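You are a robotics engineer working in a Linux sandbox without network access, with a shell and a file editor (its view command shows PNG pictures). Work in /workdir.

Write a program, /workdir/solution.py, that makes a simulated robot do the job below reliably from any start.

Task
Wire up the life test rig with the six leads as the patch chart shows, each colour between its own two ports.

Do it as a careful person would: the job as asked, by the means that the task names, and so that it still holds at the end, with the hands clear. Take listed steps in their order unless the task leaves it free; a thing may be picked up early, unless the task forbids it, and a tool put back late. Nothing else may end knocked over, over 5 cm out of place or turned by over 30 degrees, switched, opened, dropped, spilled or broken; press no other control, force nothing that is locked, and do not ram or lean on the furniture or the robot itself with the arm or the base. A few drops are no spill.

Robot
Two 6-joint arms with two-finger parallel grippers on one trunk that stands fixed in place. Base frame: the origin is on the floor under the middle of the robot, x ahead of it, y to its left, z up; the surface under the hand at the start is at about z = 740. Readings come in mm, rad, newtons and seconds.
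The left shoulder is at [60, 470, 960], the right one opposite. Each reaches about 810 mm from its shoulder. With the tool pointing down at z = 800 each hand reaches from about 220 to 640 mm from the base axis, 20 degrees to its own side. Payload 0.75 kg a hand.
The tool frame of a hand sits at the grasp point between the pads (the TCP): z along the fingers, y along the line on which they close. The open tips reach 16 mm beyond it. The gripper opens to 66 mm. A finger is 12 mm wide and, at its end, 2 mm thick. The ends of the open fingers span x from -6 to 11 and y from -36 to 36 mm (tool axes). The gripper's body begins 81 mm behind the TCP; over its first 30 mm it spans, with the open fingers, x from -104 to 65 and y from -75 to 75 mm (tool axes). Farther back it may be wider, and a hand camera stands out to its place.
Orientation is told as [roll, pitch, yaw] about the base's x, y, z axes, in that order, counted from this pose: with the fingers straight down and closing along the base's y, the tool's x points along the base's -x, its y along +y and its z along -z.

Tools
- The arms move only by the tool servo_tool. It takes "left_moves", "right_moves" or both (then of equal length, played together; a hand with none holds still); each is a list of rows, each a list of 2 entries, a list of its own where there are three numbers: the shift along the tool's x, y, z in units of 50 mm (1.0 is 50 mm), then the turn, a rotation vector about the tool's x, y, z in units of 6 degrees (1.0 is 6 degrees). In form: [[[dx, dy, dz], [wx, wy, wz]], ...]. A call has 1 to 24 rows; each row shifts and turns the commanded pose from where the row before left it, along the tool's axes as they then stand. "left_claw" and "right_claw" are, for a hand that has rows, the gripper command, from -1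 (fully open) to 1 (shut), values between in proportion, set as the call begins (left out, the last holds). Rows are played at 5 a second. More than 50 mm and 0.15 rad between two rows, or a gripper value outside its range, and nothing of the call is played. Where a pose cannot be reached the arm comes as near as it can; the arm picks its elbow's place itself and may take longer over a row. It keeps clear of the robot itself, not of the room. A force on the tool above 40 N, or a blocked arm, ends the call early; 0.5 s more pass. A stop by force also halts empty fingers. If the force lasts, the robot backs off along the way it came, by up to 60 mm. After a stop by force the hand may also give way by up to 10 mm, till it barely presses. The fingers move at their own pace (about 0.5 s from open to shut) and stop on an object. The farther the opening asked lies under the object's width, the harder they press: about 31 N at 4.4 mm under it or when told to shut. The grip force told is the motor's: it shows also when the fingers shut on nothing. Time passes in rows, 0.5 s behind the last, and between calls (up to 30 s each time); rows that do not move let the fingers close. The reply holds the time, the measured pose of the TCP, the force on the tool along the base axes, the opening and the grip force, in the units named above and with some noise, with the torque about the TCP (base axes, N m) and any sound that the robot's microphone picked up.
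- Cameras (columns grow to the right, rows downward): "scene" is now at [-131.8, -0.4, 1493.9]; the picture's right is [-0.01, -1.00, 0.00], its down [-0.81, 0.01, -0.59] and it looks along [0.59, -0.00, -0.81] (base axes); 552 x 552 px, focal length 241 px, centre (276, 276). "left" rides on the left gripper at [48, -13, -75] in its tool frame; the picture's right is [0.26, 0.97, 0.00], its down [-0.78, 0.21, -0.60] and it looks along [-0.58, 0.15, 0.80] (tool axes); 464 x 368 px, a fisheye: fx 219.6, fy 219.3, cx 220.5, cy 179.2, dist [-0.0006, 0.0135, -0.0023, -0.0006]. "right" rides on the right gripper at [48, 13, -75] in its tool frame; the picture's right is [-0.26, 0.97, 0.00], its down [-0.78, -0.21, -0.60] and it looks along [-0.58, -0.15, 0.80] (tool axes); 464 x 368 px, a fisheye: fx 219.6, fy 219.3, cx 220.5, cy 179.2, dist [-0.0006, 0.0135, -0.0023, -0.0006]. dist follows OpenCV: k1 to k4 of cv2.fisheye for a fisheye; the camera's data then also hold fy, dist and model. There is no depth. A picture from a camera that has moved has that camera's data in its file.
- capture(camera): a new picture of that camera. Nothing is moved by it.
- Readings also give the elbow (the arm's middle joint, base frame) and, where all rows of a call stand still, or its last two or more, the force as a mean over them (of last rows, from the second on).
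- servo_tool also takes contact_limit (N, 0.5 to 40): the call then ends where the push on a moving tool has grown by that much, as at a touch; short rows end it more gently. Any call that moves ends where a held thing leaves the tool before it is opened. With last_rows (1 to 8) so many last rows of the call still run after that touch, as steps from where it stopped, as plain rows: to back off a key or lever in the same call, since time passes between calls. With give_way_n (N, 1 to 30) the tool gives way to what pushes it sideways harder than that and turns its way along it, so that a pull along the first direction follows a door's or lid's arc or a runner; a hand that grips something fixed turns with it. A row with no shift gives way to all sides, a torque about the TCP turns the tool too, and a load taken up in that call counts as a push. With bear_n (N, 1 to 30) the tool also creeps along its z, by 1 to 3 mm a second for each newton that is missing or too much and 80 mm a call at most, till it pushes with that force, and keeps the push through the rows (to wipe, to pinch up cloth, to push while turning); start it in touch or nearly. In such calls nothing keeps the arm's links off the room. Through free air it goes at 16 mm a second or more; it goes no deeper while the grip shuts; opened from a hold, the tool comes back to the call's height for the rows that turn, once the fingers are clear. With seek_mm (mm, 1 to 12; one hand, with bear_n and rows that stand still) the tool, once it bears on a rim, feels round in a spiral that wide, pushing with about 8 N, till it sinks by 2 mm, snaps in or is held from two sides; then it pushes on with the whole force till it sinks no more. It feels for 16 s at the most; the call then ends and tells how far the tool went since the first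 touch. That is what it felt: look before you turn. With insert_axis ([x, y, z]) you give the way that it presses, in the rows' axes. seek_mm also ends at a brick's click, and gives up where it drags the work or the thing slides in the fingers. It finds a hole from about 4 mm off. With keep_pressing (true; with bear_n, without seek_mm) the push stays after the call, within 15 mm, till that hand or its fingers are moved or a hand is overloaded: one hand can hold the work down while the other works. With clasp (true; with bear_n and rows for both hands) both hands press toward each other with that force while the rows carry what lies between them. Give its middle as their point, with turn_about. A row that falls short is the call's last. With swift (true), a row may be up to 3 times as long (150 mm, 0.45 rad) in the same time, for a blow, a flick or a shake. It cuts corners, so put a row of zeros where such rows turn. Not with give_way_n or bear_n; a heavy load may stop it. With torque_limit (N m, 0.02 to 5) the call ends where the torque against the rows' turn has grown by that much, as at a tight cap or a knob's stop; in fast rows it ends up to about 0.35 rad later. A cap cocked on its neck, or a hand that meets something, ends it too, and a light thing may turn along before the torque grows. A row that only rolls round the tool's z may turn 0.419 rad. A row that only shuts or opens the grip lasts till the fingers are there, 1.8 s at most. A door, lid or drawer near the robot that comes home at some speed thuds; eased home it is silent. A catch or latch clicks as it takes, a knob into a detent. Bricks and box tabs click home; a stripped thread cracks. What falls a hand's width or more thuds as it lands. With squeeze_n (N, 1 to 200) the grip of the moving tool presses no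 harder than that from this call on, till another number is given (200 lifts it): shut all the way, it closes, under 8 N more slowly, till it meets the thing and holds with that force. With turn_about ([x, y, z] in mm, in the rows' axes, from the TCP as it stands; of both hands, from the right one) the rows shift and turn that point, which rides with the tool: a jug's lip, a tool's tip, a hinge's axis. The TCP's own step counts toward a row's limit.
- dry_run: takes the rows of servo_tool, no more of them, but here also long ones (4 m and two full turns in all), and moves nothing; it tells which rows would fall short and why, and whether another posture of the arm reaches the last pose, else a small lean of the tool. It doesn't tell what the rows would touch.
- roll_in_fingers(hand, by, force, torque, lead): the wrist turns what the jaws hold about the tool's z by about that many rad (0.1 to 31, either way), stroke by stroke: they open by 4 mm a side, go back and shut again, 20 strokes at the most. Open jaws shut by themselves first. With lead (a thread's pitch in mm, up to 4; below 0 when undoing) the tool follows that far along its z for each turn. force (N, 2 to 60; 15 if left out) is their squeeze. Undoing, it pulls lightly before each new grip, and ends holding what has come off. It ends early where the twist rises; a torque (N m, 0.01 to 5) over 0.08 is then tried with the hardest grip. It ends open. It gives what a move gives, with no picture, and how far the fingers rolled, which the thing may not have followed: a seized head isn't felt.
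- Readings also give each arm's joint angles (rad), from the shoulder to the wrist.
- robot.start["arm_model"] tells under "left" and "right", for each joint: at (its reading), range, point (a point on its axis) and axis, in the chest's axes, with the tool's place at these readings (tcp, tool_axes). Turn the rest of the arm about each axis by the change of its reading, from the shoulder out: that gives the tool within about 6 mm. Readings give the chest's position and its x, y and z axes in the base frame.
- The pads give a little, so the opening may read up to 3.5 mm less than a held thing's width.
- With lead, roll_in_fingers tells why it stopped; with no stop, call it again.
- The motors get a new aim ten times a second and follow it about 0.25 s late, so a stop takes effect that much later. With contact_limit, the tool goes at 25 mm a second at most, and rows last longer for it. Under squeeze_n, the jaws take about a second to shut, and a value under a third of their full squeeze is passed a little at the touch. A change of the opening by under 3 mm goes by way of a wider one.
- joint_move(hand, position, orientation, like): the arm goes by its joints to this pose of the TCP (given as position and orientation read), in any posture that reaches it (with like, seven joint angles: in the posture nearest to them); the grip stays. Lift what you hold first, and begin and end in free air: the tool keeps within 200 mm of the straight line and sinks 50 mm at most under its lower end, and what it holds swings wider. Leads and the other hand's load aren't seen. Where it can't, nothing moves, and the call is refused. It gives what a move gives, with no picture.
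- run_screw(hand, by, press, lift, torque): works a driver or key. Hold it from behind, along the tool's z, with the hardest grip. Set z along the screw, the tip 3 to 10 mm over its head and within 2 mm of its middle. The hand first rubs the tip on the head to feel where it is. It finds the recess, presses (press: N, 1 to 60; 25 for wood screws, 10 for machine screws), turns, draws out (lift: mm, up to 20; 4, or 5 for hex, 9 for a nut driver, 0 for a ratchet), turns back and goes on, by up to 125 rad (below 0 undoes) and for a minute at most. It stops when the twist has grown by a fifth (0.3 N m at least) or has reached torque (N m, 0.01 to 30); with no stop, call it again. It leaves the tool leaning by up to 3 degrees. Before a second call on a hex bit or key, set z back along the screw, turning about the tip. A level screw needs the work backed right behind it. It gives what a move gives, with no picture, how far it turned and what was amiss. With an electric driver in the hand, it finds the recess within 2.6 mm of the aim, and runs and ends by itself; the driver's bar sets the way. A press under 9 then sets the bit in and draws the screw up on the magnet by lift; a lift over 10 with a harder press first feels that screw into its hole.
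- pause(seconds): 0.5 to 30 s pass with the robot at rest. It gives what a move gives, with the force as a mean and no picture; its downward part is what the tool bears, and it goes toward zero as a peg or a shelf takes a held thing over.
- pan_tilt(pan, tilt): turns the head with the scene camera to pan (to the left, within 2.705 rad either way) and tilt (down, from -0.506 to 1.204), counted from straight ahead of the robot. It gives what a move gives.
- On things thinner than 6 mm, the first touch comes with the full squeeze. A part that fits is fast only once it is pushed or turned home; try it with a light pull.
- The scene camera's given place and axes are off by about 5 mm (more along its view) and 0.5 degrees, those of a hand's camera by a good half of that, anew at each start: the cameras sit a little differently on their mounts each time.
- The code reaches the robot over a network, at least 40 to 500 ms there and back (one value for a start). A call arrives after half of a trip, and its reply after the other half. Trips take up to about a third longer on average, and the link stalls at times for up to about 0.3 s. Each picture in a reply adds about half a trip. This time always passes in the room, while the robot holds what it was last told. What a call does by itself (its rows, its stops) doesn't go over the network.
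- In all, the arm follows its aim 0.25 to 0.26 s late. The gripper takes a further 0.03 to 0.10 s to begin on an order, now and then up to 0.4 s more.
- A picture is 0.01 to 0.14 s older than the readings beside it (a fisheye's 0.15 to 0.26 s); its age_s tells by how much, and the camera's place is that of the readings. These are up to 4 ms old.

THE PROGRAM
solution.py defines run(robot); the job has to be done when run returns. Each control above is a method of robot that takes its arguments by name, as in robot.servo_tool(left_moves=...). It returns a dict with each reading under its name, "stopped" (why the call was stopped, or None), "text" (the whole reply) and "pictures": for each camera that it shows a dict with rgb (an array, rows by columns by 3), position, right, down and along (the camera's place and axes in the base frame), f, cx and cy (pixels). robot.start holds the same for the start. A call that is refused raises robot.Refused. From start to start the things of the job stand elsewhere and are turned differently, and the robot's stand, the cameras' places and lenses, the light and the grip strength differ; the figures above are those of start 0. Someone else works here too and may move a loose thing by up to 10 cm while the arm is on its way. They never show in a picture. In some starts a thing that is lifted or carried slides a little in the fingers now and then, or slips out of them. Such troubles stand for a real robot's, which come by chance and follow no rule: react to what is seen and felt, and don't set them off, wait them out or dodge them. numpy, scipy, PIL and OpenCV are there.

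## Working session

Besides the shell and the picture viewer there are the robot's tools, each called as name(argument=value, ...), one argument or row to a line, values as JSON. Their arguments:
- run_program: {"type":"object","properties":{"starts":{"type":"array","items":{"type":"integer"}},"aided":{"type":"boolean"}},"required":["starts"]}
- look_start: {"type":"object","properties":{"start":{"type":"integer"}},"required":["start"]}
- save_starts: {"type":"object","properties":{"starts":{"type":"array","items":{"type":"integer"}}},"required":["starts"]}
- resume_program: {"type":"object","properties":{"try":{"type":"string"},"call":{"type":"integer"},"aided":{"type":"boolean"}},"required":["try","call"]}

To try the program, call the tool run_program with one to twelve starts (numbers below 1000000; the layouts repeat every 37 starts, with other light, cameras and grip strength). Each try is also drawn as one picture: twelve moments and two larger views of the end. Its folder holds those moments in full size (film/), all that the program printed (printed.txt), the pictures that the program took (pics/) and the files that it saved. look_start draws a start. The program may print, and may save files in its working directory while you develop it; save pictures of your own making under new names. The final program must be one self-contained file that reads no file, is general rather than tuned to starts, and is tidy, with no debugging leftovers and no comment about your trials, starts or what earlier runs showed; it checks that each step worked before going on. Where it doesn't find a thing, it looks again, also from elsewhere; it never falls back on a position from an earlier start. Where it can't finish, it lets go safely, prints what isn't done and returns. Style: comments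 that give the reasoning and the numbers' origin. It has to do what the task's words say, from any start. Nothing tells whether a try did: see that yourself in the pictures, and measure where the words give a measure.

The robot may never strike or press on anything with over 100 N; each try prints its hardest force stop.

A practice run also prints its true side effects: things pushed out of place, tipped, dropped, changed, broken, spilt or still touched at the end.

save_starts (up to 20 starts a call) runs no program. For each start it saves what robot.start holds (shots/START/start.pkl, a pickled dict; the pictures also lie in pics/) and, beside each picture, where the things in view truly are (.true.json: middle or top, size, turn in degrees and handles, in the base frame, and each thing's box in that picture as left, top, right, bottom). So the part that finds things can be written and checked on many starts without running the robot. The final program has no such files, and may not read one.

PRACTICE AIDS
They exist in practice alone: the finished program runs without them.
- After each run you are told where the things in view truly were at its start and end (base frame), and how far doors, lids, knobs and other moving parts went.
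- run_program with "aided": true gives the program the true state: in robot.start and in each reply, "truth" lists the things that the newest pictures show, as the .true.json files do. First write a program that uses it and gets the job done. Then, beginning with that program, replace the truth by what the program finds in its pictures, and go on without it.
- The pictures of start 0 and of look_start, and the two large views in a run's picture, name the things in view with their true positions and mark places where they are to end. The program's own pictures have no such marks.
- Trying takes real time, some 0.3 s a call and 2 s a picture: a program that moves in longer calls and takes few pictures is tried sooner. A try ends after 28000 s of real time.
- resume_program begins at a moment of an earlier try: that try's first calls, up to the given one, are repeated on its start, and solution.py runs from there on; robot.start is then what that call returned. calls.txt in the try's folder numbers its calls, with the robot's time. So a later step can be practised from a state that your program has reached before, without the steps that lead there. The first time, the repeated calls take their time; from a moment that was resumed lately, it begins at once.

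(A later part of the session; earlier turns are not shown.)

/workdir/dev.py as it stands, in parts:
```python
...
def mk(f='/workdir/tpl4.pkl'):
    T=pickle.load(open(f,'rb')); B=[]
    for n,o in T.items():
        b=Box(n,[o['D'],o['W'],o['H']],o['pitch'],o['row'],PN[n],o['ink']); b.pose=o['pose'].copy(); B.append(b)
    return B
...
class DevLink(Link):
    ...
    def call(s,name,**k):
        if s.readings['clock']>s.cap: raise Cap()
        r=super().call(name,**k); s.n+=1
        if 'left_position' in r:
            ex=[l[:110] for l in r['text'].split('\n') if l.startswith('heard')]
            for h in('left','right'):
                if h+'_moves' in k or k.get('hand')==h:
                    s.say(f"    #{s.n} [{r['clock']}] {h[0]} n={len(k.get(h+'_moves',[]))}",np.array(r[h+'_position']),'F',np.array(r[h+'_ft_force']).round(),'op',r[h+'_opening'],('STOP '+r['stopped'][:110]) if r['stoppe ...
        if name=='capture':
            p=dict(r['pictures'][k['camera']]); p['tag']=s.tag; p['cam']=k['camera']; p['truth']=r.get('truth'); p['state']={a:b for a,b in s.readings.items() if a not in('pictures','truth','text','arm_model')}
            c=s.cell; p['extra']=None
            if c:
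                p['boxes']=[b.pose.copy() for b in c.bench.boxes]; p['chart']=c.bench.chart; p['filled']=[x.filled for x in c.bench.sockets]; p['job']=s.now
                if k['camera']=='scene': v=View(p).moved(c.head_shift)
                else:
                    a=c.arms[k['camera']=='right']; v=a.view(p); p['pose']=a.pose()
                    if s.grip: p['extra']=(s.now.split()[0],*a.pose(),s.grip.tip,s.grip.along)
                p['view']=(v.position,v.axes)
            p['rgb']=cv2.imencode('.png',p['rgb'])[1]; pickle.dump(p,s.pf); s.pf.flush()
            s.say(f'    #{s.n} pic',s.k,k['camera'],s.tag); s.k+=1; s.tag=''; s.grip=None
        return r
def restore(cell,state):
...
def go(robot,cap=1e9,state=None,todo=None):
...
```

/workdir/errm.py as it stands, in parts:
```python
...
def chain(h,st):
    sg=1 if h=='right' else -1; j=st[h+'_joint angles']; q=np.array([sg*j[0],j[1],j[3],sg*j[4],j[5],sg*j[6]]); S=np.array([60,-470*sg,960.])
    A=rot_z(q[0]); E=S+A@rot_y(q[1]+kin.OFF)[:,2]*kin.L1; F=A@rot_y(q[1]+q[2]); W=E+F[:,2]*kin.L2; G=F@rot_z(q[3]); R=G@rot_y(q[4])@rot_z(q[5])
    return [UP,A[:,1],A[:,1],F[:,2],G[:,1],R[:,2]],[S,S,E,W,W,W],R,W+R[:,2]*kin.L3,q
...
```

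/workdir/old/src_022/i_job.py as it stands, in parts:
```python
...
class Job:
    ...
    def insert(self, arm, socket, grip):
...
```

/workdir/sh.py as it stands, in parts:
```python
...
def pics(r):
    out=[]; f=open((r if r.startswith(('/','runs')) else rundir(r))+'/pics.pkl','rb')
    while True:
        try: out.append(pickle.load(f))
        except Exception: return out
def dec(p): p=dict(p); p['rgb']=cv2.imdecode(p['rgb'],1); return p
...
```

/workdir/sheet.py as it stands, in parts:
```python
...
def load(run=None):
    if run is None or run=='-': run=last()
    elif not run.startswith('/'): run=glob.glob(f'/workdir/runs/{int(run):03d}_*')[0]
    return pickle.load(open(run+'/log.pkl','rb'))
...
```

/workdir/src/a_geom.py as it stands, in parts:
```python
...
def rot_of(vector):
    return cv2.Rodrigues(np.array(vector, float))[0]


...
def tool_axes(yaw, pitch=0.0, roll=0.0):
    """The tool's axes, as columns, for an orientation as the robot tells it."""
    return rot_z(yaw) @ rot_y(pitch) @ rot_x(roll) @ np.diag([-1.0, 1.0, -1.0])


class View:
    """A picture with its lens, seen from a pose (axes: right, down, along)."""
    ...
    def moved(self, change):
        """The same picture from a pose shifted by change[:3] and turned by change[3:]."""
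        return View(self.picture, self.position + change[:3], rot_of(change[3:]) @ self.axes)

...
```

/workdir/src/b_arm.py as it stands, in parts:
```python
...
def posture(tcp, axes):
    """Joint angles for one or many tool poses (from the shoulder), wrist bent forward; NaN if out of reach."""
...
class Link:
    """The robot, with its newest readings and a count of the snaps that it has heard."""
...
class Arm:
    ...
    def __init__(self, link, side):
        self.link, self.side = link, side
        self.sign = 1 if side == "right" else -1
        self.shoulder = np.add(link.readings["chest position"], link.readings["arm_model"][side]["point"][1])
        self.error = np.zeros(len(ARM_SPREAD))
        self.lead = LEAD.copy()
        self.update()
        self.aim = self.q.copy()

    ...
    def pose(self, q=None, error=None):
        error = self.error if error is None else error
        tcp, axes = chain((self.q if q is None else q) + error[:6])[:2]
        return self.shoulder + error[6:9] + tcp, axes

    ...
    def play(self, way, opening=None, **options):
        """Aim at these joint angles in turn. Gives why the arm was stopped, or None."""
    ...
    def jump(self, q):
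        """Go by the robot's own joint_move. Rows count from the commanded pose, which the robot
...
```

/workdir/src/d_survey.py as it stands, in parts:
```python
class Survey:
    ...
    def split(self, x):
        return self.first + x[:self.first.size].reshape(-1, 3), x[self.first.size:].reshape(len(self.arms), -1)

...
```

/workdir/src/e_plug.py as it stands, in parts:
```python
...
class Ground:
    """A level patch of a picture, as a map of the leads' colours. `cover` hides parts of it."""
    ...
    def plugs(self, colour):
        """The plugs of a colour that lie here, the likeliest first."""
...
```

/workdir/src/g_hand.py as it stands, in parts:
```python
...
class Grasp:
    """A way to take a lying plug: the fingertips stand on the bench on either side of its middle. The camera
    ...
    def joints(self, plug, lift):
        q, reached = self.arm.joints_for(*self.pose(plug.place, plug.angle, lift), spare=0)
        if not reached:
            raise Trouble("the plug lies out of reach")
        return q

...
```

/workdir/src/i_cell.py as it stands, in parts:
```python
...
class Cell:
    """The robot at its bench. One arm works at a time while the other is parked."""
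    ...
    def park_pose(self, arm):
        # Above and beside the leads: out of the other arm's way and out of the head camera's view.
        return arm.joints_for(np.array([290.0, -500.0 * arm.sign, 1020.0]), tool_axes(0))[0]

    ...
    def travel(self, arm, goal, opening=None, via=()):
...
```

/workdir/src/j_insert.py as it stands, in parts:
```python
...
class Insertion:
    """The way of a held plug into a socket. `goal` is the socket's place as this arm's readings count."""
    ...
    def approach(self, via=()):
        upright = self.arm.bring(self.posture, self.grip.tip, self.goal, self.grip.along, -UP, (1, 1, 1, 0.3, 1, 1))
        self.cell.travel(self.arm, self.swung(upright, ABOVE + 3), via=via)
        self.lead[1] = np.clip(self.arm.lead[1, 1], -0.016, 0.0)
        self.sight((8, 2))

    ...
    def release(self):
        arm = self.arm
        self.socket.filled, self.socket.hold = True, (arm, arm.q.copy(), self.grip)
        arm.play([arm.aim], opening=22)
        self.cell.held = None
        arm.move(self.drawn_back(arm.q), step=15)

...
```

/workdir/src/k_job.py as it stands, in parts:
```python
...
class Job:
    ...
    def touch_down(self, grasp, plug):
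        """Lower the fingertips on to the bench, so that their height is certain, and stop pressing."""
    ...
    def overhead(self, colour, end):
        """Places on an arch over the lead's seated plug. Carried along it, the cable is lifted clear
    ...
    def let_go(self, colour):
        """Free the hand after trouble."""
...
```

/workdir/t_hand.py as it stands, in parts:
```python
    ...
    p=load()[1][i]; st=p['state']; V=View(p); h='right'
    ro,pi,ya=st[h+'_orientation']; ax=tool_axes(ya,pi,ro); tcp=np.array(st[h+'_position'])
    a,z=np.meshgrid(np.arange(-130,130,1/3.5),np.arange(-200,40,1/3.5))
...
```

```bash
cd /workdir && cat src/c_box.py src/d_survey.py src/e_plug.py
```

```text
class Box:
    """One of the three units. Its own axes: x to the back, y to the left, origin mid-panel."""

    def __init__(self, name, size, pitch, row, ports, ink):
        self.name, self.size, self.ink = name, np.array(size, float), ink
        middle = (len(ports) - 1) / 2
        self.ports = {p: np.array([row, (middle - i) * pitch, 0.0]) for i, p in enumerate(ports)}
        self.pose = np.zeros(3)  # x, y and yaw
        # A mark is a word, a port or a display: letters under 2.5 mm apart run together.
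        words = cv2.dilate((ink > 0.5).astype(np.uint8), np.ones((1, int(2.5 * INK_SCALE)), np.uint8))
        self.marks = []
        for x, y, w, h, _ in cv2.connectedComponentsWithStats(words)[2][1:]:
            centre = (np.array(ink.shape) / 2 - [y + h / 2, x + w / 2]) / INK_SCALE
            self.marks.append((np.r_[centre, 0.0], np.array([h + 5 * INK_SCALE, w + 2.5 * INK_SCALE, 0]) / 2 / INK_SCALE))

    @property
    def top(self):
        return TABLE + self.size[2]

    def to_base(self, points, pose=None):
        x, y, yaw = self.pose if pose is None else pose
        return np.asarray(points) @ rot_z(yaw).T + [x, y, self.top]

    def to_own(self, points):
        return (np.asarray(points) - [*self.pose[:2], self.top]) @ rot_z(self.pose[2])

    def port(self, name):
        return self.to_base(self.ports[name])

    def distance(self, points):
        """How far points lie outside the box's outline, seen from above (negative inside)."""
        over = np.abs(self.to_own(points)[..., :2]) - self.size[:2] / 2
        return norm(np.maximum(over, 0), axis=-1) + np.minimum(over.max(-1), 0)

    def ink_at(self, own):
        place = (np.array(self.ink.shape) - 1) / 2 - own[..., :2] * INK_SCALE
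        return cv2.remap(self.ink, place[..., ::-1].astype(np.float32), None, cv2.INTER_LINEAR)


def vertex(a, b, c):
    return float(np.clip((a - c) / (2 * (a - 2 * b + c) - 1e-9), -0.5, 0.5))


def peak_of(score, y, x):
    """The place of a local maximum, to a fraction of a pixel."""
    return np.array([x + vertex(*score[y, x - 1:x + 2]), y + vertex(*score[y - 1:y + 2, x])])


RING = np.array([[a, b, 0] for a in (-1, 0, 1) for b in (-1, 0, 1) if a or b], float)


def match_marks(view, boxes, reach, keep=1):
    """Look for each mark within `reach` pixels of where this view should show it.

    Gives (box, the mark's place on it, pixel, correlation), for up to `keep` places a mark.
    A mark that a finger, a lead or a plug covers correlates badly and drops out.
    """
    border = reach + 2
    grey = cv2.copyMakeBorder(cv2.GaussianBlur(view.grey(), (0, 0), 0.6), *[border] * 4, cv2.BORDER_REPLICATE)
    found = []
    for box in boxes:
        if view.position[2] < box.top + 15:
            continue
        for centre, half in box.marks:
            outline = view.pixels(box.to_base(centre + RING * half))
            if not view.shows(outline, 1).all() or min(cv2.minAreaRect(outline.astype(np.float32))[1]) < 4.5:
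                continue
            (x0, y0), (x1, y1) = np.floor(outline.min(0)).astype(int), np.ceil(outline.max(0)).astype(int) + 1
            fine = 2 if (x1 - x0) * (y1 - y0) > 900 else 4
            grid = np.meshgrid(*[(np.arange(a * fine, b * fine) + 0.5) / fine - 0.5 for a, b in ((x0, x1), (y0, y1))])
            own = box.to_own(view.on_level(np.stack(grid, -1), box.top))
            inside = np.all(np.abs(own - centre)[..., :2] < half[:2], -1).astype(np.float32)
            patch, mask = (cv2.resize(a, (x1 - x0, y1 - y0), interpolation=cv2.INTER_AREA)
                           for a in (box.ink_at(own) * inside, inside))
            patch = 1 - cv2.GaussianBlur(patch, (0, 0), 0.85, borderType=cv2.BORDER_CONSTANT)
            area = grey[y0 + 1:y1 + 2 * border - 1, x0 + 1:x1 + 2 * border - 1]
            score = cv2.matchTemplate(area, patch, cv2.TM_CCOEFF_NORMED, mask=(mask > 0.7).astype(np.float32))
            score = np.nan_to_num(score, nan=0, posinf=0, neginf=0)
            tops = (score == cv2.dilate(score, np.ones((5, 5)))) & (score > 0.62) & (score < 1.001)
            places = sorted(np.argwhere(tops[1:-1, 1:-1]) + 1, key=lambda p: -score[p[0], p[1]])
            for y, x in places[:keep]:
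                pixel = view.pixels(box.to_base(centre)) + peak_of(score, y, x) - (reach + 1)
                found.append((box, centre, pixel, float(score[y, x])))
    return found


def pixel_error(correlation):
    """A clean match is good to a quarter pixel; a partly covered one to about one."""
    return 0.2 + 3.0 * (1 - np.asarray(correlation))


def solve(residuals, spread, start=None, rounds=8, scale=2.0):
    """Least squares with a Gaussian prior round zero, in which outliers count less and less.

    `residuals` gives one row per observation, in units of its error; `spread` holds the
    prior's standard deviations. Gives the solution and its covariance.
    """
    spread = np.asarray(spread, float)
    x = np.zeros(len(spread)) if start is None else np.array(start, float) / spread
    for k in range(rounds):
        r = residuals(x * spread)
        jac = np.stack([(residuals((x + 1e-3 * e) * spread) - r) / 1e-3 for e in np.eye(len(x))], -1)
        width = scale * max(1, 2 ** (rounds - 4 - k))
        weight = 1 / (1 + (r * r).mean(1) / width ** 2)
        info = np.einsum("n,nki,nkj->ij", weight, jac, jac) + np.eye(len(x))
        x = x - np.linalg.solve(info, np.einsum("n,nki,nk->i", weight, jac, r) + x)
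    return x * spread, np.linalg.inv(info) * np.outer(spread, spread)


def common_turn(view, found, tolerance):
    """The turn of the camera that most matches agree on, tried from pairs of them."""
    want = unit(np.array([b.to_base(c) for b, c, _, _ in found]) - view.position)
    seen = view.rays([f[2] for f in found])
    mark = np.unique(want.round(6), axis=0, return_inverse=True)[1].ravel()
    worth = np.array([f[3] for f in found]) - 0.5
    best, answer = 0, None
    pairs = np.argwhere(np.triu((np.abs(np.arccos(np.clip(want @ want.T, -1, 1)) - np.arccos(np.clip(seen @ seen.T, -1, 1)))
                                 < tolerance) & (want @ want.T < np.cos(0.12))))
    for pair in sorted(pairs, key=lambda p: -worth[p].sum())[:600]:
        u, _, vt = np.linalg.svd(want[pair].T @ seen[pair])
        turn = u @ np.diag([1, 1, np.linalg.det(u @ vt)]) @ vt
        fit = worth * np.maximum(0, 1 - (norm(seen @ turn.T - want, axis=1) / tolerance) ** 2)
        total = ndimage.maximum(fit, mark, np.unique(mark)).sum()
        if total > best and np.trace(turn) > 1 + 2 * np.cos(0.3):
            best, answer = total, (vector_of(turn), [f for f, w in zip(found, fit) if w > 0])
    return answer


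def locate(view, boxes, shift, turn, trust=None):
    """Correct a view's pose by the print on the boxes.

    `shift` and `turn` tell how far off the pose may be. Gives the corrected view, the matches
    that bear it out and the pose's covariance, or None. With `trust`, marks on other boxes than
    that one count less, because the boxes' places are known less well than their print.
    """
    spread = np.r_[[shift] * 3, [turn] * 3]
    reach = int(view.focal[0] * (2.5 * turn + 2 * shift / 120)) + 3
    found = match_marks(view, boxes, min(reach, 60), keep=3)
    agreed = common_turn(view, found, 0.02 + shift / 400) if len(found) > 2 else None
    if agreed is None:
        return None
    change, found = np.r_[0, 0, 0, agreed[0]], agreed[1]
    for reach in (7, 3, 2, 0):
        if len(found) < 3:
            return None
        points = np.array([b.to_base(c) for b, c, _, _ in found])
        pixels = np.array([f[2] for f in found])
        error = pixel_error([f[3] for f in found])[:, None]
        error = error + np.array([[0.4 * (trust is not None and f[0] is not trust)] for f in found])
        change, cov = solve(lambda c: (view.moved(c).pixels(points) - pixels) / error, spread, change)
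        if reach:
            found = match_marks(view.moved(change), boxes, reach)
    view = view.moved(change)
    found = [f for f, miss in zip(found, norm(view.pixels(points) - pixels, axis=1)) if miss < 1.5]
    return (view, found, cov) if len(found) >= 4 else None


def level_grid(centre, half, z, step):
    """Points of a level rectangle, laid out as a map: x up, y to the left."""
    xs, ys = (c + np.arange(h, -h - 1e-6, -step) for c, h in zip(centre, half))
    return np.stack(np.broadcast_arrays(xs[:, None], ys[None, :], float(z)), -1)


def spot_box(view, box, step=2.5):
    """Find a box's panel in a picture of the head camera. Gives the correlation and the pose."""
    grid = level_grid((520, 0), (330, 520), box.top, step)
    seen = np.log(view.sample(view.grey(), grid) + 10)
    # Only the print is compared, not the light that falls on it.
    seen = seen - cv2.GaussianBlur(seen, (0, 0), 12 / step)
    best = (-1.0, None)
    patch = level_grid((0, 0), [step * (box.size[1] / 2 // step + 12)] * 2, 0, step / 4)
    for yaw in np.arange(-0.6, 0.61, 0.03):
        own = patch @ rot_z(yaw)
        over = (np.abs(own[..., :2]) - box.size[:2] / 2).max(-1)
        # Ink gives back about a fifth of the panel's light, what lies round it about half; the
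        # camera's pixels are about 4 mm wide there.
        light = np.where(over < 0, 1 - 0.8 * box.ink_at(own), 0.5).astype(np.float32)
        light = np.log(cv2.GaussianBlur(light, (0, 0), 2.6 * 4 / step)[::4, ::4])
        light, mask = light - cv2.GaussianBlur(light, (0, 0), 12 / step), (over < 3)[::4, ::4].astype(np.float32)
        score = np.nan_to_num(cv2.matchTemplate(seen, light, cv2.TM_CCOEFF_NORMED, mask=mask), nan=0, posinf=0, neginf=0)
        y, x = np.unravel_index(score.argmax(), score.shape)
        if best[0] < score[y, x] < 1:
            best = (float(score[y, x]), np.r_[grid[y + len(light) // 2, x + len(light) // 2, :2], yaw])
    return best
class Survey:
    """The boxes' poses and both arms' errors, fitted together to the print seen by the hands."""

    def __init__(self, boxes, arms):
        self.boxes, self.arms, self.sights = boxes, arms, []
        self.first = np.array([b.pose for b in boxes])
        self.estimate = np.zeros(3 * len(boxes) + len(arms) * len(ARM_SPREAD))

    def add(self, arm, view, found):
        owners = np.array([self.boxes.index(f[0]) for f in found])
        own, pixels = np.array([f[1] for f in found]), np.array([f[2] for f in found])
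        points = np.array([b.to_base(c) for b, c, _, _ in found])
        # Beyond the fitted errors a camera's pose scatters by about 1 mm and 0.3 degrees, which
        # moves all marks of one picture together.
        scatter = np.stack([(view.moved(d).pixels(points) - view.pixels(points)).ravel()
                            for d in np.diag([1.0] * 3 + [0.005] * 3)], -1)
        cov = np.diag(np.repeat(pixel_error([f[3] for f in found]), 2) ** 2) + scatter @ scatter.T
        self.sights.append((arm, arm.q.copy(), view.picture, owners, own, pixels, np.linalg.inv(np.linalg.cholesky(cov))))

    def split(self, x):
        return self.first + x[:self.first.size].reshape(-1, 3), x[self.first.size:].reshape(len(self.arms), -1)

    def misses(self, x):
        poses, errors = self.split(x)
        rows = []
        for arm, q, picture, owners, own, pixels, whiten in self.sights:
            points = np.stack([b.to_base(own, p) for b, p in zip(self.boxes, poses)])[owners, np.arange(len(own))]
            seen = arm.view(picture, q, errors[self.arms.index(arm)]).pixels(points)
            rows.append((whiten @ (seen - pixels).ravel()).reshape(-1, 2))
        return np.concatenate(rows)

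    def fit(self, rounds=8):
        # The head camera placed the boxes to about 10 mm and 3 degrees.
        spread = np.r_[np.tile([10, 10, 0.05], len(self.boxes)), np.tile(ARM_SPREAD, len(self.arms))]
        self.estimate = solve(self.misses, spread, self.estimate, rounds)[0]
        poses, errors = self.split(self.estimate)
        for box, pose in zip(self.boxes, poses):
            box.pose = pose
        for arm, error in zip(self.arms, errors):
            arm.error = error
# ---------------------------------------------------------------------------
# Plugs lying about. Measured in close pictures: a pin of 14 x 4 mm, a body of
# 30 x 13 x 13 mm and a tail of 10 mm, on a cable 4 mm thick.
# ---------------------------------------------------------------------------
PIN, BODY, THICK = 14.0, 30.0, 13.0
# log(red / green) and log(blue / green) of each plastic against the mat. Shade leaves them alone.
HUES = {"red": (1.1, 0.0), "yellow": (0.3, -0.95), "blue": (-0.45, 0.75), "green": (-0.65, -0.3), "grey": (0.13, 0.08)}


class Plug:
    """A plug lying flat: the middle of its body and the direction of its pin."""

    def __init__(self, colour, place, angle, score):
        self.colour, self.place, self.angle, self.score = colour, np.array(place, float), angle, score

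    @property
    def tip(self):
        return self.place + (BODY / 2 + PIN) * heading(self.angle)


def colour_evidence(rgb, seen, step, pixel):
    """For each lead's colour, a map of how much a level view looks like it (0 to 1)."""
    light = np.log(cv2.GaussianBlur(rgb, (0, 0), 0.6) + 6)
    hue = light[..., [0, 2]] - light[..., 1:2]
    hue -= np.median(hue[seen], axis=0)
    maps = {}
    for colour, direction in HUES.items():
        size, (u, v) = norm(direction), unit(np.array(direction))
        maps[colour] = np.clip((hue @ [u, v] - 1.2 * np.abs(hue @ [-v, u]) - min(0.04, 0.12 * size)) / (0.85 * size), 0, 1)
    # White and black share the hue of grey, and are lighter and no lighter than the mat round them.
    plain = maps.pop("grey") * np.clip(1.3 - 3 * np.max(list(maps.values()), axis=0), 0, 1)
    grey = light.mean(2)
    grey = np.where(seen, grey, np.median(grey[seen]))
    grey = (grey - cv2.medianBlur((grey * 45).astype(np.uint8), 2 * int(22 / step) + 1) / 45).astype(np.float32)
    maps["white"] = np.clip((grey - 0.05) / 0.7, 0, 1) * np.minimum(2 * plain, 1)
    # The cameras' sharpening draws a dark line, two pixels wide, round light things.
    halo = cv2.dilate(cv2.GaussianBlur(grey, (0, 0), 2.5 / step), np.ones([2 * int(2.5 * pixel / step) + 1] * 2))
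    maps["black"] = plain * np.clip(0.6 - 3 * grey, 0, 1) * np.clip(2.2 - 3 * halo, 0, 1)
    return {colour: (m * seen).astype(np.float32) for colour, m in maps.items()}


def plug_pattern(angle, step, blur, colour):
    """Maps centred on a plug's body: its shape, the part that counts, and the room before its pin."""
    own = level_grid((0, 0), [step * (44 // step)] * 2, 0, step / 2) @ rot_z(angle)
    s, t = own[..., 0], np.abs(own[..., 1])
    behind = -s - BODY / 2
    shape = (np.abs(s) < BODY / 2) & (t < THICK / 2 + 0.5) | (behind > 0) & (t < np.maximum(4 - 0.15 * behind, 2))
    # The steel pin has the hue of the white and black plugs.
    shape = shape + {"white": 0.5, "black": 0.3}.get(colour, 0) * ((s > BODY / 2) & (s < BODY / 2 + PIN) & (t < 2))
    shape = cv2.GaussianBlur(shape.astype(np.float32), (0, 0), 2 * blur / step)
    maps = shape, (s > -40) & (s < 34) & (t < 13 + blur), (s > 28) & (s < 42) & (t < 5)
    return [m[::2, ::2].ravel().astype(np.float32) for m in maps]


class Ground:
    """A level patch of a picture, as a map of the leads' colours. `cover` hides parts of it."""

    def __init__(self, view, centre, half, cover, level=TABLE):
        z = level + THICK / 2
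        self.pixel = norm(np.r_[centre[:2], z] - view.position) / view.focal[0]
        self.step = float(np.clip(0.7 * self.pixel, 1.0, 2.2))
        self.grid = level_grid(centre[:2], np.add(half, 44), z, self.step)
        self.seen = view.shows(view.pixels(self.grid), 2)
        coarse = self.grid[1::2, 1::2]
        hidden = np.any([solid.hides(view.position, coarse) for solid in cover], axis=0).astype(np.uint8)
        self.seen &= cv2.resize(hidden, self.seen.shape[::-1], interpolation=cv2.INTER_NEAREST) == 0
        self.seen[0, 0] = True
        self.evidence = colour_evidence(view.sample(view.rgb, self.grid).astype(np.float32), self.seen, self.step, self.pixel)

    def at(self, image, points):
        cells = (self.grid[0, 0, :2] - np.asarray(points)[..., :2]) / self.step
        return ndimage.map_coordinates(image, np.moveaxis(cells, -1, 0), order=1, mode="nearest")

    def clutter(self, points, blur, but=None):
        """How much of the ground round these points is covered by leads."""
        leads = np.max([m for colour, m in self.evidence.items() if colour != but], axis=0)
        return self.at(cv2.GaussianBlur(np.clip(2 * leads - 0.3, 0, 1), (0, 0), blur / self.step), points)

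    def plugs(self, colour):
        """The plugs of a colour that lie here, the likeliest first."""
        evidence, step = self.evidence[colour], self.step
        angles = np.arange(0, 2 * np.pi, rad(10))
        shape, mask, room = np.stack([plug_pattern(a, step, 0.5 + 0.55 * self.pixel, colour) for a in angles], -1)
        edge = int(44 // step)
        windows = [np.lib.stride_tricks.sliding_window_view(m, [2 * edge + 1] * 2) for m in (evidence, self.seen.astype(np.float32))]
        places = np.argwhere(cv2.GaussianBlur(evidence, (0, 0), 4 / step)[edge:-edge, edge:-edge] > 0.2)
        scores = np.zeros((len(angles), *evidence.shape), np.float32)
        for part in np.array_split(places, len(places) // 500 + 1):
            e, v = (w[part[:, 0], part[:, 1]].reshape(len(part), len(mask)) for w in windows)
            # Correlation over the seen part only. A match counts less if it is faint, if it is half
            # hidden, or if it goes on beyond the pin, as a cable or a crack does.
            count, sum_e, sum_s = v @ mask + 1, e @ mask, v @ (shape * mask)
            together = e @ (shape * mask) - sum_e * sum_s / count
            spread_e = np.maximum(e ** 2 @ mask - sum_e ** 2 / count, 0) + 0.002 * count
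            spread_s = np.maximum(v @ (shape ** 2 * mask) - sum_s ** 2 / count, 1)
            strength = np.maximum(together / spread_s, 1e-3)
            shown = np.minimum(sum_s / (shape * mask).sum(0), count / mask.sum(0) + 0.2)
            goes_on = e @ room / (v @ room + 1) / strength
            scores[:, part[:, 0] + edge, part[:, 1] + edge] = (
                together / np.sqrt(spread_e * spread_s) * np.minimum(strength / 0.45, 1) ** 0.5
                * np.minimum(shown + 0.1, 1) * np.clip(1.05 - 0.6 * goes_on, 0.7, 1)).T
        best, found = scores.max(0), []
        for y, x in np.argwhere((best == cv2.dilate(best, np.ones([2 * int(9 / step) + 1] * 2))) & (best > 0.45)):
            k = scores[:, y, x].argmax()
            around = scores[np.arange(k - 1, k + 2) % len(angles), y - 1:y + 2, x - 1:x + 2].max(axis=(1, 2))
            angle = angles[k] + rad(10) * vertex(*around)
            place = self.grid[0, 0] - step * np.r_[peak_of(best, y, x)[::-1], 0]
            found.append(Plug(colour, place, wrap(angle), float(best[y, x])))
        found.sort(key=lambda plug: -plug.score)
        # A weaker match that overlaps a plug is that plug's tail or pin.
        return [p for i, p in enumerate(found) if not any(
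            np.all(np.abs((p.place - o.place) @ rot_z(o.angle))[:2] < [32, 10]) for o in found[:i])]


def front_edge(view, start):
    """Where the bench's dark rim, or the robot's stand before it, ends the ground in front of x = start."""
    grid = level_grid((start - 160, 0), (160, 250), TABLE, 4.0)
    rows = np.median(view.sample(view.grey(), grid), axis=1)
    dark = np.flatnonzero(rows[4:] < 0.72 * rows[:-4])
    return grid[dark[0] + 3 if len(dark) else 20, 0, 0]
```

```bash
cd /workdir && cat src/f_chart.py rep.py sh.py zz.py; ls runs | tail -40; cat solution.py
```

```text
# ---------------------------------------------------------------------------
# The patch chart: an A3 sheet that leans back by 30 degrees. On it, u runs to
# the left from the middle and v up from the lower edge. Each row holds a bar in
# the lead's colour and, for each end, a stripe in the box's colour and a dark
# label with the port's name.
# ---------------------------------------------------------------------------
SHEET, LEAN = np.array([420.0, 297.0]), rad(30)
ROWS = 242.0 - 43 * np.arange(6)
LABELS, LABEL_SIZE, STRIPES = (66.0, -176.0), np.array([50.0, 31.0]), (200.0, -42.0)
# log(red, green, blue) of the bars against the paper.
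BARS = {"red": (-0.3, -1.2, -1.2), "green": (-1.0, -0.4, -0.85), "blue": (-1.1, -0.75, -0.25),
        "yellow": (0.0, -0.1, -0.75), "black": (-1.5, -1.5, -1.5), "white": (0.05, 0.05, 0.05)}
# How much a box's stripe darkens the paper's red and blue.
STRIPE_SHADE = {"battery": (-0.3, -0.3), "sample": (-0.1, -0.25), "counter": (-0.75, -0.5)}


def sheet_grid(centre, half, step):
    """Places (u, v) of a rectangle on the sheet, laid out as one reads it."""
    return np.stack(np.meshgrid(*[c + np.arange(h, -h - 1e-6, -step) for c, h in zip(centre, half)]), -1)


def on_sheet(pose, places):
    axes = rot_z(pose[2]) @ rot_y(LEAN)
    return places @ axes[:, 1:].T + [pose[0], pose[1], TABLE]


def chart_pattern(view, step=5.0):
    """The picture and the sheet's layout, both with even light taken out, and the layout's places."""
    grey = np.log(view.grey() + 10)
    places = sheet_grid((0, 160), (230, 155), step)
    u, v = places[..., 0], places[..., 1]
    label = (np.abs(u[..., None] - LABELS).min(-1) < LABEL_SIZE[0] / 2) & (np.abs(v[..., None] - ROWS).min(-1) < LABEL_SIZE[1] / 2)
    title = (np.abs(u - 5) < 195) & (np.abs(v - 283) < 11)
    pattern = ((np.abs(u) < SHEET[0] / 2) & (v < SHEET[1] + 5)) - label * 1.0 - title * 0.4
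    pattern = cv2.GaussianBlur(pattern.astype(np.float32), (0, 0), 0.7)
    return cv2.GaussianBlur(grey, (0, 0), 0.7) - cv2.GaussianBlur(grey, (0, 0), 8), pattern - cv2.GaussianBlur(pattern, (0, 0), 32 / step), places


def spot_chart(view, behind, step=5.0):
    """Find the chart by the pattern of its labels. Gives the correlation and (x, y, yaw) of its foot."""
    grey, pattern, places = chart_pattern(view, step)
    band, best = sheet_grid((0, 160), (630, 155), step), (-1.0, None)
    for x, yaw in itertools.product(behind[0] + np.arange(0, 260, 12), np.arange(-0.35, 0.36, 0.05)):
        pose = np.array([x, behind[1], yaw])
        score = cv2.matchTemplate(view.sample(grey, on_sheet(pose, band)), pattern, cv2.TM_CCOEFF_NORMED)[0]
        if score.max() > best[0]:
            best = (score.max(), pose + (400 - step * score.argmax()) * heading(yaw + np.pi / 2))
    fit = minimize(lambda p: -np.corrcoef(view.sample(grey, on_sheet(p, places)).ravel(), pattern.ravel())[0, 1], best[1],
                   method="Nelder-Mead", options={"initial_simplex": best[1] + np.r_[np.zeros((1, 3)), np.diag([5, 4, 0.02])], "maxfev": 120})
    return -fit.fun, fit.x


def label_of(box, port, blur):
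    """How a port's label should look, a pixel to the mm: the panel's word, as large as fits."""
    centre, half = min(box.marks, key=lambda mark: norm(mark[0] - box.ports[port] - [-22, 0, 0]))
    word = box.ink_at(centre + level_grid((0, 0), half[:2], 0, 0.25))
    x, y, w, h = cv2.boundingRect((word > 0.5).astype(np.uint8))
    scale = min(43 / w, 22 / h)
    move = np.array([[scale, 0, 24.5 - scale * (x + w / 2 - 0.5)], [0, scale, 15 - scale * (y + h / 2 - 0.5)]])
    label = cv2.warpAffine(cv2.GaussianBlur(word, (0, 0), 0.5 / scale), move, (50, 31))
    return cv2.GaussianBlur(np.pad(label, 8, constant_values=1), (0, 0), blur)[10:-10, 10:-10]


def chart_evidence(view, pose, boxes):
    """How well each row's bar fits each colour, and each end's label and stripe each port."""
    light = np.log(view.rgb.astype(np.float32) + 8)

    def patch(centre, half):
        return view.sample(light, on_sheet(pose, sheet_grid(centre, half, 1.0)))

    def shade(centre, half, beside):
        return np.mean(patch(centre, half), (0, 1)) - np.median(patch(np.add(centre, beside), half), (0, 1))

    bars = np.array([shade((0, v), (25, 3), (0, 21)) for v in ROWS])
    colours = -norm(bars[:, None] - np.array(list(BARS.values())), axis=2)
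    pixel = norm(on_sheet(pose, SHEET * [0, 0.5]) - view.position) / view.focal[0]
    labels = [[label_of(box, port, k * pixel) for k in (0.45, 0.7)] for box in boxes for port in box.ports]
    shades = np.array([STRIPE_SHADE[box.name] for box in boxes for _ in box.ports])
    ports = []
    for v, (u, stripe) in itertools.product(ROWS, zip(LABELS, STRIPES)):
        seen = np.exp(patch((u, v), LABEL_SIZE / 2 + 4).mean(2))
        words = [max(cv2.matchTemplate(seen, t, cv2.TM_CCOEFF_NORMED).max() for t in pair) for pair in labels]
        ports.append(words - 0.3 * norm(shade((stripe, v + 12), (1, 2), (-25, 0))[[0, 2]] - shades, axis=1))
    return colours, np.array(ports)


def best_match(scores):
    """The best one-to-one matching of rows to columns, and its lead over the next best."""
    rows, columns = linear_sum_assignment(scores, maximize=True)
    others = []
    for cell in zip(rows, columns):
        barred = scores.copy()
        barred[cell] = -1e3
        others.append(barred[linear_sum_assignment(barred, maximize=True)].sum())
    return columns, scores[rows, columns].sum() - max(others)
import sys,glob,re
for d in sorted(glob.glob(f'/workdir/runs/{int(sys.argv[1]):03d}_*'),key=lambda s:int(s.split('start')[-1])):
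    out=d.split('start')[-1]+':'
    for l in open(d+'/log.txt'):
        if l.startswith('=='): w=l.split(); out+=f' |{w[1][:3]} {w[4][0]}{w[5][:3]}'
        elif l.startswith('plan'): out+=' '+('L' if ' left (' in l else 'R')+('' if l.strip().endswith('None') else 'stage')
        elif l.startswith('TROUBLE'): out+=' !!'+l[8:48].strip()+'!!'
        elif l.startswith(('CRASH','END','NOTE')) or re.match(r'\w*Error',l): out+=' '+l.strip()[:70]
        elif 'pressed' in l: w=l.split(); out+=' ok' if w[-2]=='True' else f' x{float(w[-1]):.0f}@{w[2]}'
        elif 'STOP' in l: out+=' STOP'+l.split()[0]
    print(out)
import sys,glob,pickle,cv2,numpy as np
from sheet import sheet
def rundir(r):
    if '_' in r: a,b=r.split('_'); return f'/workdir/runs/{int(a):03d}_start{b}'
    return glob.glob(f'/workdir/runs/{int(r):03d}_*')[0]
def pics(r):
    out=[]; f=open((r if r.startswith(('/','runs')) else rundir(r))+'/pics.pkl','rb')
    while True:
        try: out.append(pickle.load(f))
        except Exception: return out
def dec(p): p=dict(p); p['rgb']=cv2.imdecode(p['rgb'],1); return p
if __name__=='__main__':
    from lib0 import project
    sc=float(sys.argv[1]); cols=int(sys.argv[2]); ims=[]
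    for a in sys.argv[3:]:
        if '_' in a: P=pics(a); r=a; continue
        for i in (range(*map(int,a.split(':'))) if ':' in a else [int(a)]):
            if i>=len(P): break
            p=dec(P[i]); im=p['rgb']
            if p['cam']=='scene':
                c=project(p,[400,50,780]).astype(int); im=cv2.resize(im[c[1]-95:c[1]+55,c[0]-95-30:c[0]+95+30],(464,int(464*150/250)),interpolation=cv2.INTER_CUBIC)
            else: im=im[::-1,::-1]
            im=cv2.resize(im,None,fx=sc,fy=sc,interpolation=cv2.INTER_CUBIC)
            cv2.putText(im,f"{r} {i%len(P)} {p['cam'][0]} {p['tag']}",(5,14),0,0.5,(255,255,0),2); ims.append(im)
    sheet(ims,cols)
import sys
from sh import *
from dev import *
# zoom on the held plug: zz.py SCALE COLS run idx...
sc=float(sys.argv[1]); cols=int(sys.argv[2]); ims=[]
for a in sys.argv[3:]:
    if '_' in a: P=pics(a); r=a; continue
    for i in (range(*map(int,a.split(':'))) if ':' in a else [int(a)]):
        p=dec(P[i])
        if not p['extra']: continue
        v=View(p,*p['view']); col,tcp,ax,tip,al=p['extra']; tcp,ax=p['pose']
        c=v.pixels(tcp+ax@(tip-18*al)).astype(int)
        im=p['rgb'][max(c[1]-62,0):c[1]+62,c[0]-45:c[0]+45][::-1,::-1]
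        im=cv2.resize(im,None,fx=sc,fy=sc,interpolation=cv2.INTER_CUBIC)
        cv2.putText(im,f"{r} {i} {p['tag']}",(3,12),0,0.45,(255,255,0),1); ims.append(im)
sheet(ims,cols)
007_start0
007_start37
007_start74
008_start0
009_start0
010_start0
011_start0
012_start0
013_start0
014_start0
015_start0
016_start0
017_start1
017_start10
017_start11
017_start12
017_start2
017_start3
017_start4
017_start5
017_start6
017_start7
017_start8
017_start9
018_start1
019_start1
020_start4
020_start6
020_start9
021_start4
022_start12
022_start4
022_start6
022_start9
023_start12
023_start4
024_start12
024_start4
024_start6
024_start9
import sys; sys.path.insert(0,'/workdir')
from dev import *
def run(robot):
    link=Link(robot); A=[Arm(link,'left'),Arm(link,'right')]; R=[]
    for a in A: a.jump(a.joints_for(np.array([290.,-500*a.sign,1020]),tool_axes(0)))
    Q=[np.array([-.45,.50,1.5,1.3,.7,-1.9]),np.array([.45,.85,.9,-.87,.58,1.09])]
    def rec(tag):
        for a in A: a.update()
        R.append((tag,link.readings['clock'],[(a.aim.copy(),a.q.copy(),a.reading('joint angles'),a.reading('position'),a.reading('orientation'),a.reading('ft_force')) for a in A]))
        pickle.dump(R,open('raw.pkl','wb'))
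    def both(tag,offs):
        offs=np.array(offs,float)/1000
        link.call('servo_tool',**{a.side+'_moves':a.rows([a.aim]+[q+o for o in offs]) for a,q in zip(A,Q)})
        for a,q in zip(A,Q): a.aim=q+offs[-1]
        rec(tag)
    for a,q in zip(A,Q):
        a.move(q-[0,0.3,0,0,0,0]); a.move(q-[0,.05,0.03,0,0,0]); a.move(q)
    mid=np.array([0,-25,-4,0,0,0.]); both('mid',[mid])
    for _ in range(6): link.call('pause',seconds=0.5); rec('pause')
    for _ in range(6): both('zero',[mid])
    for k in range(8): both('tiny',[mid+[0,0.3*(k%2),0,0,0,0]])
    back=np.array([-14,0,-26,0,0,0.]); fw=np.array([3,0,6,0,0,0.])
    for _ in range(9): both('V1',[mid+back]*2+[mid+fw])
    for _ in range(9): both('V2',[mid+back]*2+[mid+fw+back*t for t in(.6,.4,.2,0)])
    for _ in range(9): both('V3',[mid+back*t for t in(1,-.7,.5,-.3,0)])
    bw=np.array([-14,0,-26,0,-25,0.])
    for _ in range(9): both('V4',[mid+bw*t for t in(1,1,0)])
    up=np.array([0,-60,-4,0,0,0.]); dn=np.array([0,-7,-4,0,0,0.])
    for _ in range(9): both('V5',[up,up,mid,(mid+dn)/2,dn])
    for _ in range(9): both('V6',[up+back,up+back,mid+fw+back*.3,(mid+dn)/2+fw,dn+fw])
    for _ in range(7):
        both('V7a',[up+back,up+back,mid+fw]); both('V7b',[dn+fw*.3+[0,t,0,0,0,0] for t in(-10,-6,-3,0)])
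```

```bash
cd /workdir && cat > fake.py <<'EOF'
# kinematic stand-in for smoke tests of the planning code (no pictures of its own)
import pickle
from dev import *
import dev
class Fake:
    class Refused(Exception): pass
    def __init__(s,start=1):
        s.start=pickle.load(open(f'/workdir/shots/{start}/start.pkl','rb')); s.r=dict(s.start); s.r['text']=''; s.r['stopped']=None
        s.sh={h:np.add(s.r['chest position'],s.r['arm_model'][h]['point'][1]) for h in('left','right')}; s.pose={}; s.rowsn=0
    def put(s,h,p,R):
        sign=1 if h=='right' else -1
        q=posture(p-s.sh[h],R); s.pose[h]=(p,R)
        if np.isnan(q).any(): print('fake: unreachable'); return
        yaw,pitch,roll=Rotation.from_matrix(R@tool_axes(0)).as_euler('ZYX')
        s.r=dict(s.r); s.r[h+'_position']=list(p); s.r[h+'_orientation']=[roll,pitch,yaw]; s.r[h+'_joint angles']=[sign*q[0],q[1],0,q[2],sign*q[3],q[4],sign*q[5]]
    def joint_move(s,hand,position,orientation,like=None):
        s.put(hand,np.array(position),tool_axes(orientation[2],orientation[1],orientation[0])); return s.r
    def servo_tool(s,**k):
        for h in('left','right'):
            if h+'_moves' in k:
                p,R=s.pose[h]
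                assert 1<=len(k[h+'_moves'])<=24
                for a,b in k[h+'_moves']:
                    assert norm(a)<=1 and norm(b)*rad(6)<=0.15,(a,b)
                    p=p+R@np.array(a)*50; R=R@rot_of(np.array(b)*rad(6)); s.rowsn+=1
                s.put(h,p,R)
                if h+'_claw' in k: s.r[h+'_opening']=max(33*(1-k[h+'_claw']),12)
        s.r['clock']=s.rowsn/5
        return s.r
def cell_from(state,start=1):
    link=Link(Fake(start)); cell=Cell(link,mk())
    for a in cell.arms: a.jump(cell.park_pose(a))
    restore(cell,state)
    for a in cell.arms: a.jump(cell.park_pose(a)); cell.parked.add(a)
    return cell
EOF
ls runs/022_start4 runs/017_start1 shots | head -80
```

```text
runs/017_start1:
calls.txt
film
film.png
log.pkl
log.txt
pics
printed.txt
solution.py

runs/022_start4:
calls.txt
film
film.png
log.txt
pics
pics.pkl
printed.txt
solution.py
state149.pkl
state194.pkl
state40.pkl

shots:
0
1
10
11
12
13
14
15
16
17
18
19
2
20
21
22
23
24
3
4
5
6
7
8
9
```

```bash
cd /workdir && cat > t_smoke.py <<'EOF'
from fake import *
from sh import pics,dec
import time
class LL:
    def say(s,*a): print(*map(fmt,a))
    def keep(s): pass
dev.L=LL()
for r in ['22_4','22_6','22_9','22_12']:
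    d=glob.glob('/workdir/runs/022_start'+r[3:])[0]
    st=sorted(glob.glob(d+'/state*.pkl'),key=lambda s:int(s.split('state')[-1][:-4]))[0]
    cell=cell_from(st,int(r[3:])); job=Job(cell)
    P=[p for p in pics(r) if p['cam']=='scene']; v=View(dec(P[1])).moved(cell.head_shift)
    t=time.process_time(); job.ground=Ground(v,(450,30),(260,600),cell.bench.solids); print('ground',time.process_time()-t)
    for col in reversed(cell.rows):
        t=time.process_time()
        pl=[p for p in job.ground.plugs(col)[:2]]
        plan=job.plan(pl,job.ground)
        if not plan: print(col,'NONE'); continue
        plug,socket,grasp,laid,taker=plan
        print(r,socket,grasp.arm.side,plug.place,round(plug.angle,2),grasp.tilt,laid and (laid.place,laid.angle,taker.side),'cpu %.1f'%(time.process_time()-t))
        t=time.process_time(); c0=cell.link.readings['clock']
        try:
            cell.travel(grasp.arm,grasp.joints(plug,HOVER),opening=JAWS); job.touch_down(grasp,plug); grasp.arm.play([grasp.arm.aim],opening=0); cell.held=grasp
            grip=grasp.grip(plug,*grasp.arm.pose())
            if laid:
                job.lay(laid); grasp=Grasp(taker); plug=laid
                cell.travel(grasp.arm,grasp.joints(plug,HOVER),opening=JAWS); job.touch_down(grasp,plug); grasp.arm.play([grasp.arm.aim],opening=0); cell.held=grasp
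                grip=grasp.grip(plug,*grasp.arm.pose())
            ins=Insertion(cell,grasp.arm,socket,grip); ins.sight=lambda s:None
            ins.approach(job.overhead(col,socket.place)); print('  off',ins.off(ins.tip()))
            ins.release()
        except Trouble as e: print('TROUBLE',e); job.let_go(col)
        print('   move cpu %.1f sim %.1f'%(time.process_time()-t,cell.link.readings['clock']-c0))
EOF
python t_smoke.py 2>&1 | head -120
```

```text
ground 0.292575963
22_4 white lead in sample C right [ 330.15 -304.23  746.5 ] 3.11 0.6457718232379019 None cpu 0.8
touch (-3.4 -1.47 -2.44)
  off [ 2.5   5.67 15.42]
   move cpu 0.4 sim 10.4
22_4 blue lead in sample B left [429.88 274.74 746.5 ] -3.14 0.6457718232379019 None cpu 0.5
touch (-3.7 1.51 0.11)
  off [ 0.46 -6.87 15.79]
   move cpu 0.6 sim 16.0
22_4 yellow lead in sample A left [236.15 489.3  746.5 ] -2.83 0.6457718232379019 None cpu 0.5
touch (-2.92 0.36 -5.0)
  off [ 0.71 -7.03 15.48]
   move cpu 0.9 sim 18.4
staging 178.03
22_4 black lead in counter COM right [ 254.12 -111.74  746.5 ] 0.52 0.17453292519943295 (array([ 400. , -260. ,  746.5]), np.float64(-0.5235987755982974), 'right') cpu 4.0
touch (7.3 4.0 1.84)
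touch (2.30 3.6 -0.31)
touch (0.71 4.1 -0.76)
  off [ 3.74  3.16 16.37]
   move cpu 1.0 sim 31.4
22_4 green lead in sample EARTH right [ 285.72 -386.07  746.5 ] 3.06 0.6457718232379019 None cpu 0.5
touch (-3.2 -0.92 -4.0)
  off [ 4.3   2.45 16.63]
   move cpu 0.6 sim 15.0
22_4 red lead in sample FEED left [262.33 312.62 746.5 ] -2.88 0.6457718232379019 None cpu 0.6
touch (-2.71 1.96 -3.8)
  off [ 0.98 -7.19 15.18]
   move cpu 0.6 sim 15.6
ground 0.24513818600000015
staging 102.32
22_6 white lead in counter 1 right [ 447.57 -200.9   746.5 ] -2.86 0.17453292519943295 (array([ 380. , -180. ,  746.5]), np.float64(2.6179938779914975), 'right') cpu 4.2
touch (-3.6 -1.13 1.43)
touch (-3.2 -7.8 2.73)
touch (-2.26 -3.5 0.35)
  off [ 4.3   1.1  16.99]
   move cpu 0.2 sim 18.0
22_6 blue lead in sample B left [371.4  331.53 746.5 ] 3.11 0.6457718232379019 None cpu 0.3
touch (-3.6 1.06 -1.84)
  off [ 1.07 -7.   15.35]
   move cpu 0.2 sim 14.8
22_6 yellow lead in sample A left [441.74 532.59 746.5 ] -3.13 0.6457718232379019 None cpu 0.3
touch (-3.9 -0.43 -0.66)
  off [ 0.97 -7.29 15.06]
   move cpu 0.2 sim 14.2
staging 393.58
22_6 black lead in counter COM right [350.97 -56.15 746.5 ] -2.65 0.17453292519943295 (array([ 340. , -140. ,  746.5]), np.float64(-1.308996938995746), 'left') cpu 1.5
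touch (-7.2 -3.3 5.4)
touch (-5.2 6.5 2.72)
touch (5.2 1.08 9.2)
TROUBLE something lies under the fingers
   move cpu 0.5 sim 29.6
staging 406.55
22_6 green lead in sample EARTH right [ 321.17 -212.95  746.5 ] 2.66 0.4363323129985824 (array([280. , 120. , 746.5]), np.float64(1.8325957145940492), 'left') cpu 1.3
touch (-2.02 -3.5 -1.30)
touch (3.9 -3.3 7.3)
TROUBLE something lies under the fingers
touch (-3.7 2.14 2.45)
   move cpu 0.4 sim 27.0
22_6 red lead in sample FEED left [318.96 447.35 746.5 ] 2.79 0.6457718232379019 None cpu 0.4
touch (-3.4 -0.55 -3.6)
  off [ 1.4  -7.37 14.79]
   move cpu 0.3 sim 15.0
ground 0.25242622999999753
staging 94.46
22_9 white lead in counter 1 right [ 467.02 -238.49  746.5 ] -2.84 0.17453292519943295 (array([ 420. , -240. ,  746.5]), np.float64(2.8797932657906475), 'right') cpu 3.6
touch (-7.9 -1.60 3.8)
touch (-6.0 -5.8 2.47)
touch (-3.3 -2.47 0.29)
  off [ 3.92  2.77 16.54]
   move cpu 0.5 sim 17.6
22_9 blue lead in sample B left [332.42 315.37 746.5 ] -3.1 0.6457718232379019 None cpu 0.5
touch (-3.3 1.38 -2.58)
  off [ 0.61 -7.09 15.38]
   move cpu 0.5 sim 14.8
22_9 yellow lead in sample A left [277.26 496.09 746.5 ] -2.88 0.6457718232379019 None cpu 0.4
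touch (-3.1 0.28 -4.4)
  off [ 0.9  -7.26 15.07]
   move cpu 0.6 sim 15.8
staging 114.72
22_9 black lead in counter COM right [341.05 -99.84 746.5 ] -0.57 0.17453292519943295 (array([ 400. , -220. ,  746.5]), np.float64(-0.785398163397447), 'right') cpu 3.9
touch (-0.08 8.5 3.9)
touch (0.51 8.6 2.39)
touch (-0.68 4.2 -0.13)
  off [ 4.21  1.85 16.8 ]
   move cpu 0.5 sim 27.6
22_9 green lead in sample EARTH right [ 445.39 -324.13  746.5 ] -3.06 0.6457718232379019 None cpu 0.4
touch (-3.9 -0.87 -0.01)
  off [ 4.63 -0.6  17.3 ]
   move cpu 0.2 sim 12.0
22_9 red lead in sample FEED left [263.01 415.16 746.5 ] 2.77 0.6457718232379019 None cpu 0.4
touch (-3.1 -0.20 -4.5)
  off [ 1.26 -7.4  14.77]
   move cpu 0.4 sim 14.6
ground 0.2323174750000021
22_12 white lead in sample C right [ 425.38 -191.18  746.5 ] 2.92 0.6457718232379019 None cpu 0.5
touch (-3.2 -2.70 1.31)
  off [ 3.92  3.53 16.47]
   move cpu 0.2 sim 11.2
22_12 blue lead in sample B left [357.56 277.39 746.5 ] 3.09 0.6457718232379019 None cpu 0.4
touch (-3.5 1.42 -1.55)
  off [ 0.84 -6.68 15.91]
   move cpu 0.4 sim 15.0
22_12 yellow lead in sample A left [489.47 497.28 746.5 ] -2.88 0.6457718232379019 None cpu 0.5
touch (-3.9 0.62 0.55)
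  off [ 1.05 -6.79 15.62]
   move cpu 0.4 sim 13.6
staging 247.63
22_12 black lead in counter COM right [469.88 -49.05 746.5 ] 0.39 -0.6457718232379019 (array([340. , 160. , 746.5]), np.float64(1.3089969389957492), 'left') cpu 2.6
touch (4.4 2.57 5.6)
touch (5.3 -1.02 9.9)
TROUBLE something lies under the fingers
touch (-3.5 2.16 1.08)
   move cpu 0.8 sim 26.6
staging 351.45
22_12 green lead in sample EARTH right [ 349.22 -249.53  746.5 ] -3.07 0.6457718232379019 (array([360. , 140. , 746.5]), np.float64(1.3089969389957492), 'left') cpu 2.5
touch (-3.5 -1.60 -1.33)
touch (5.2 -1.27 9.4)
TROUBLE something lies under the fingers
touch (-3.6 1.82 1.07)
   move cpu 0.7 sim 25.0
```

```bash
cd /workdir && cat > rep.py <<'EOF'
import sys,glob,re
for d in sorted(glob.glob(f'/workdir/runs/{int(sys.argv[1]):03d}_*'),key=lambda s:int(s.split('start')[-1])):
    if len(sys.argv)>2 and d.split('start')[-1] not in sys.argv[2:]: continue
    out=d.split('start')[-1]+':'; n=''
    for l in open(d+'/log.txt'):
        w=l.split()
        if l.startswith('    #'): n=w[0]
        if l.startswith('plan'): out+=f' |{n} {w[1][:3]} {w[4][0]}{w[5][:3]} '+w[6][0].upper()+('' if l.strip().endswith('None') else 'stage')
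        elif l.startswith('TROUBLE'): out+=f' !!{n} '+l[8:48].strip()+'!!'
        elif l.startswith(('CRASH','END','NOTE','CAP','SHAKE','AUDIT')) or re.match(r'\w*Error',l): out+=' '+l.strip()[:70]
        elif l.startswith('PECK'): out+=f' ok({float(w[-1]):.0f})' if w[2]=='True' else f' x{float(w[3]):.0f}'
        elif 'swept' in l: out+=' sw'
        elif 'STOP' in l: out+=' STOP'+w[0]
    print(out)
EOF
cat > solution.py <<'EOF'
import sys; sys.path.insert(0,'/workdir')
from dev import *
def run(robot): go(robot, cap=620)
EOF
cp -r src old/src_025
```

```text
(no output)
```

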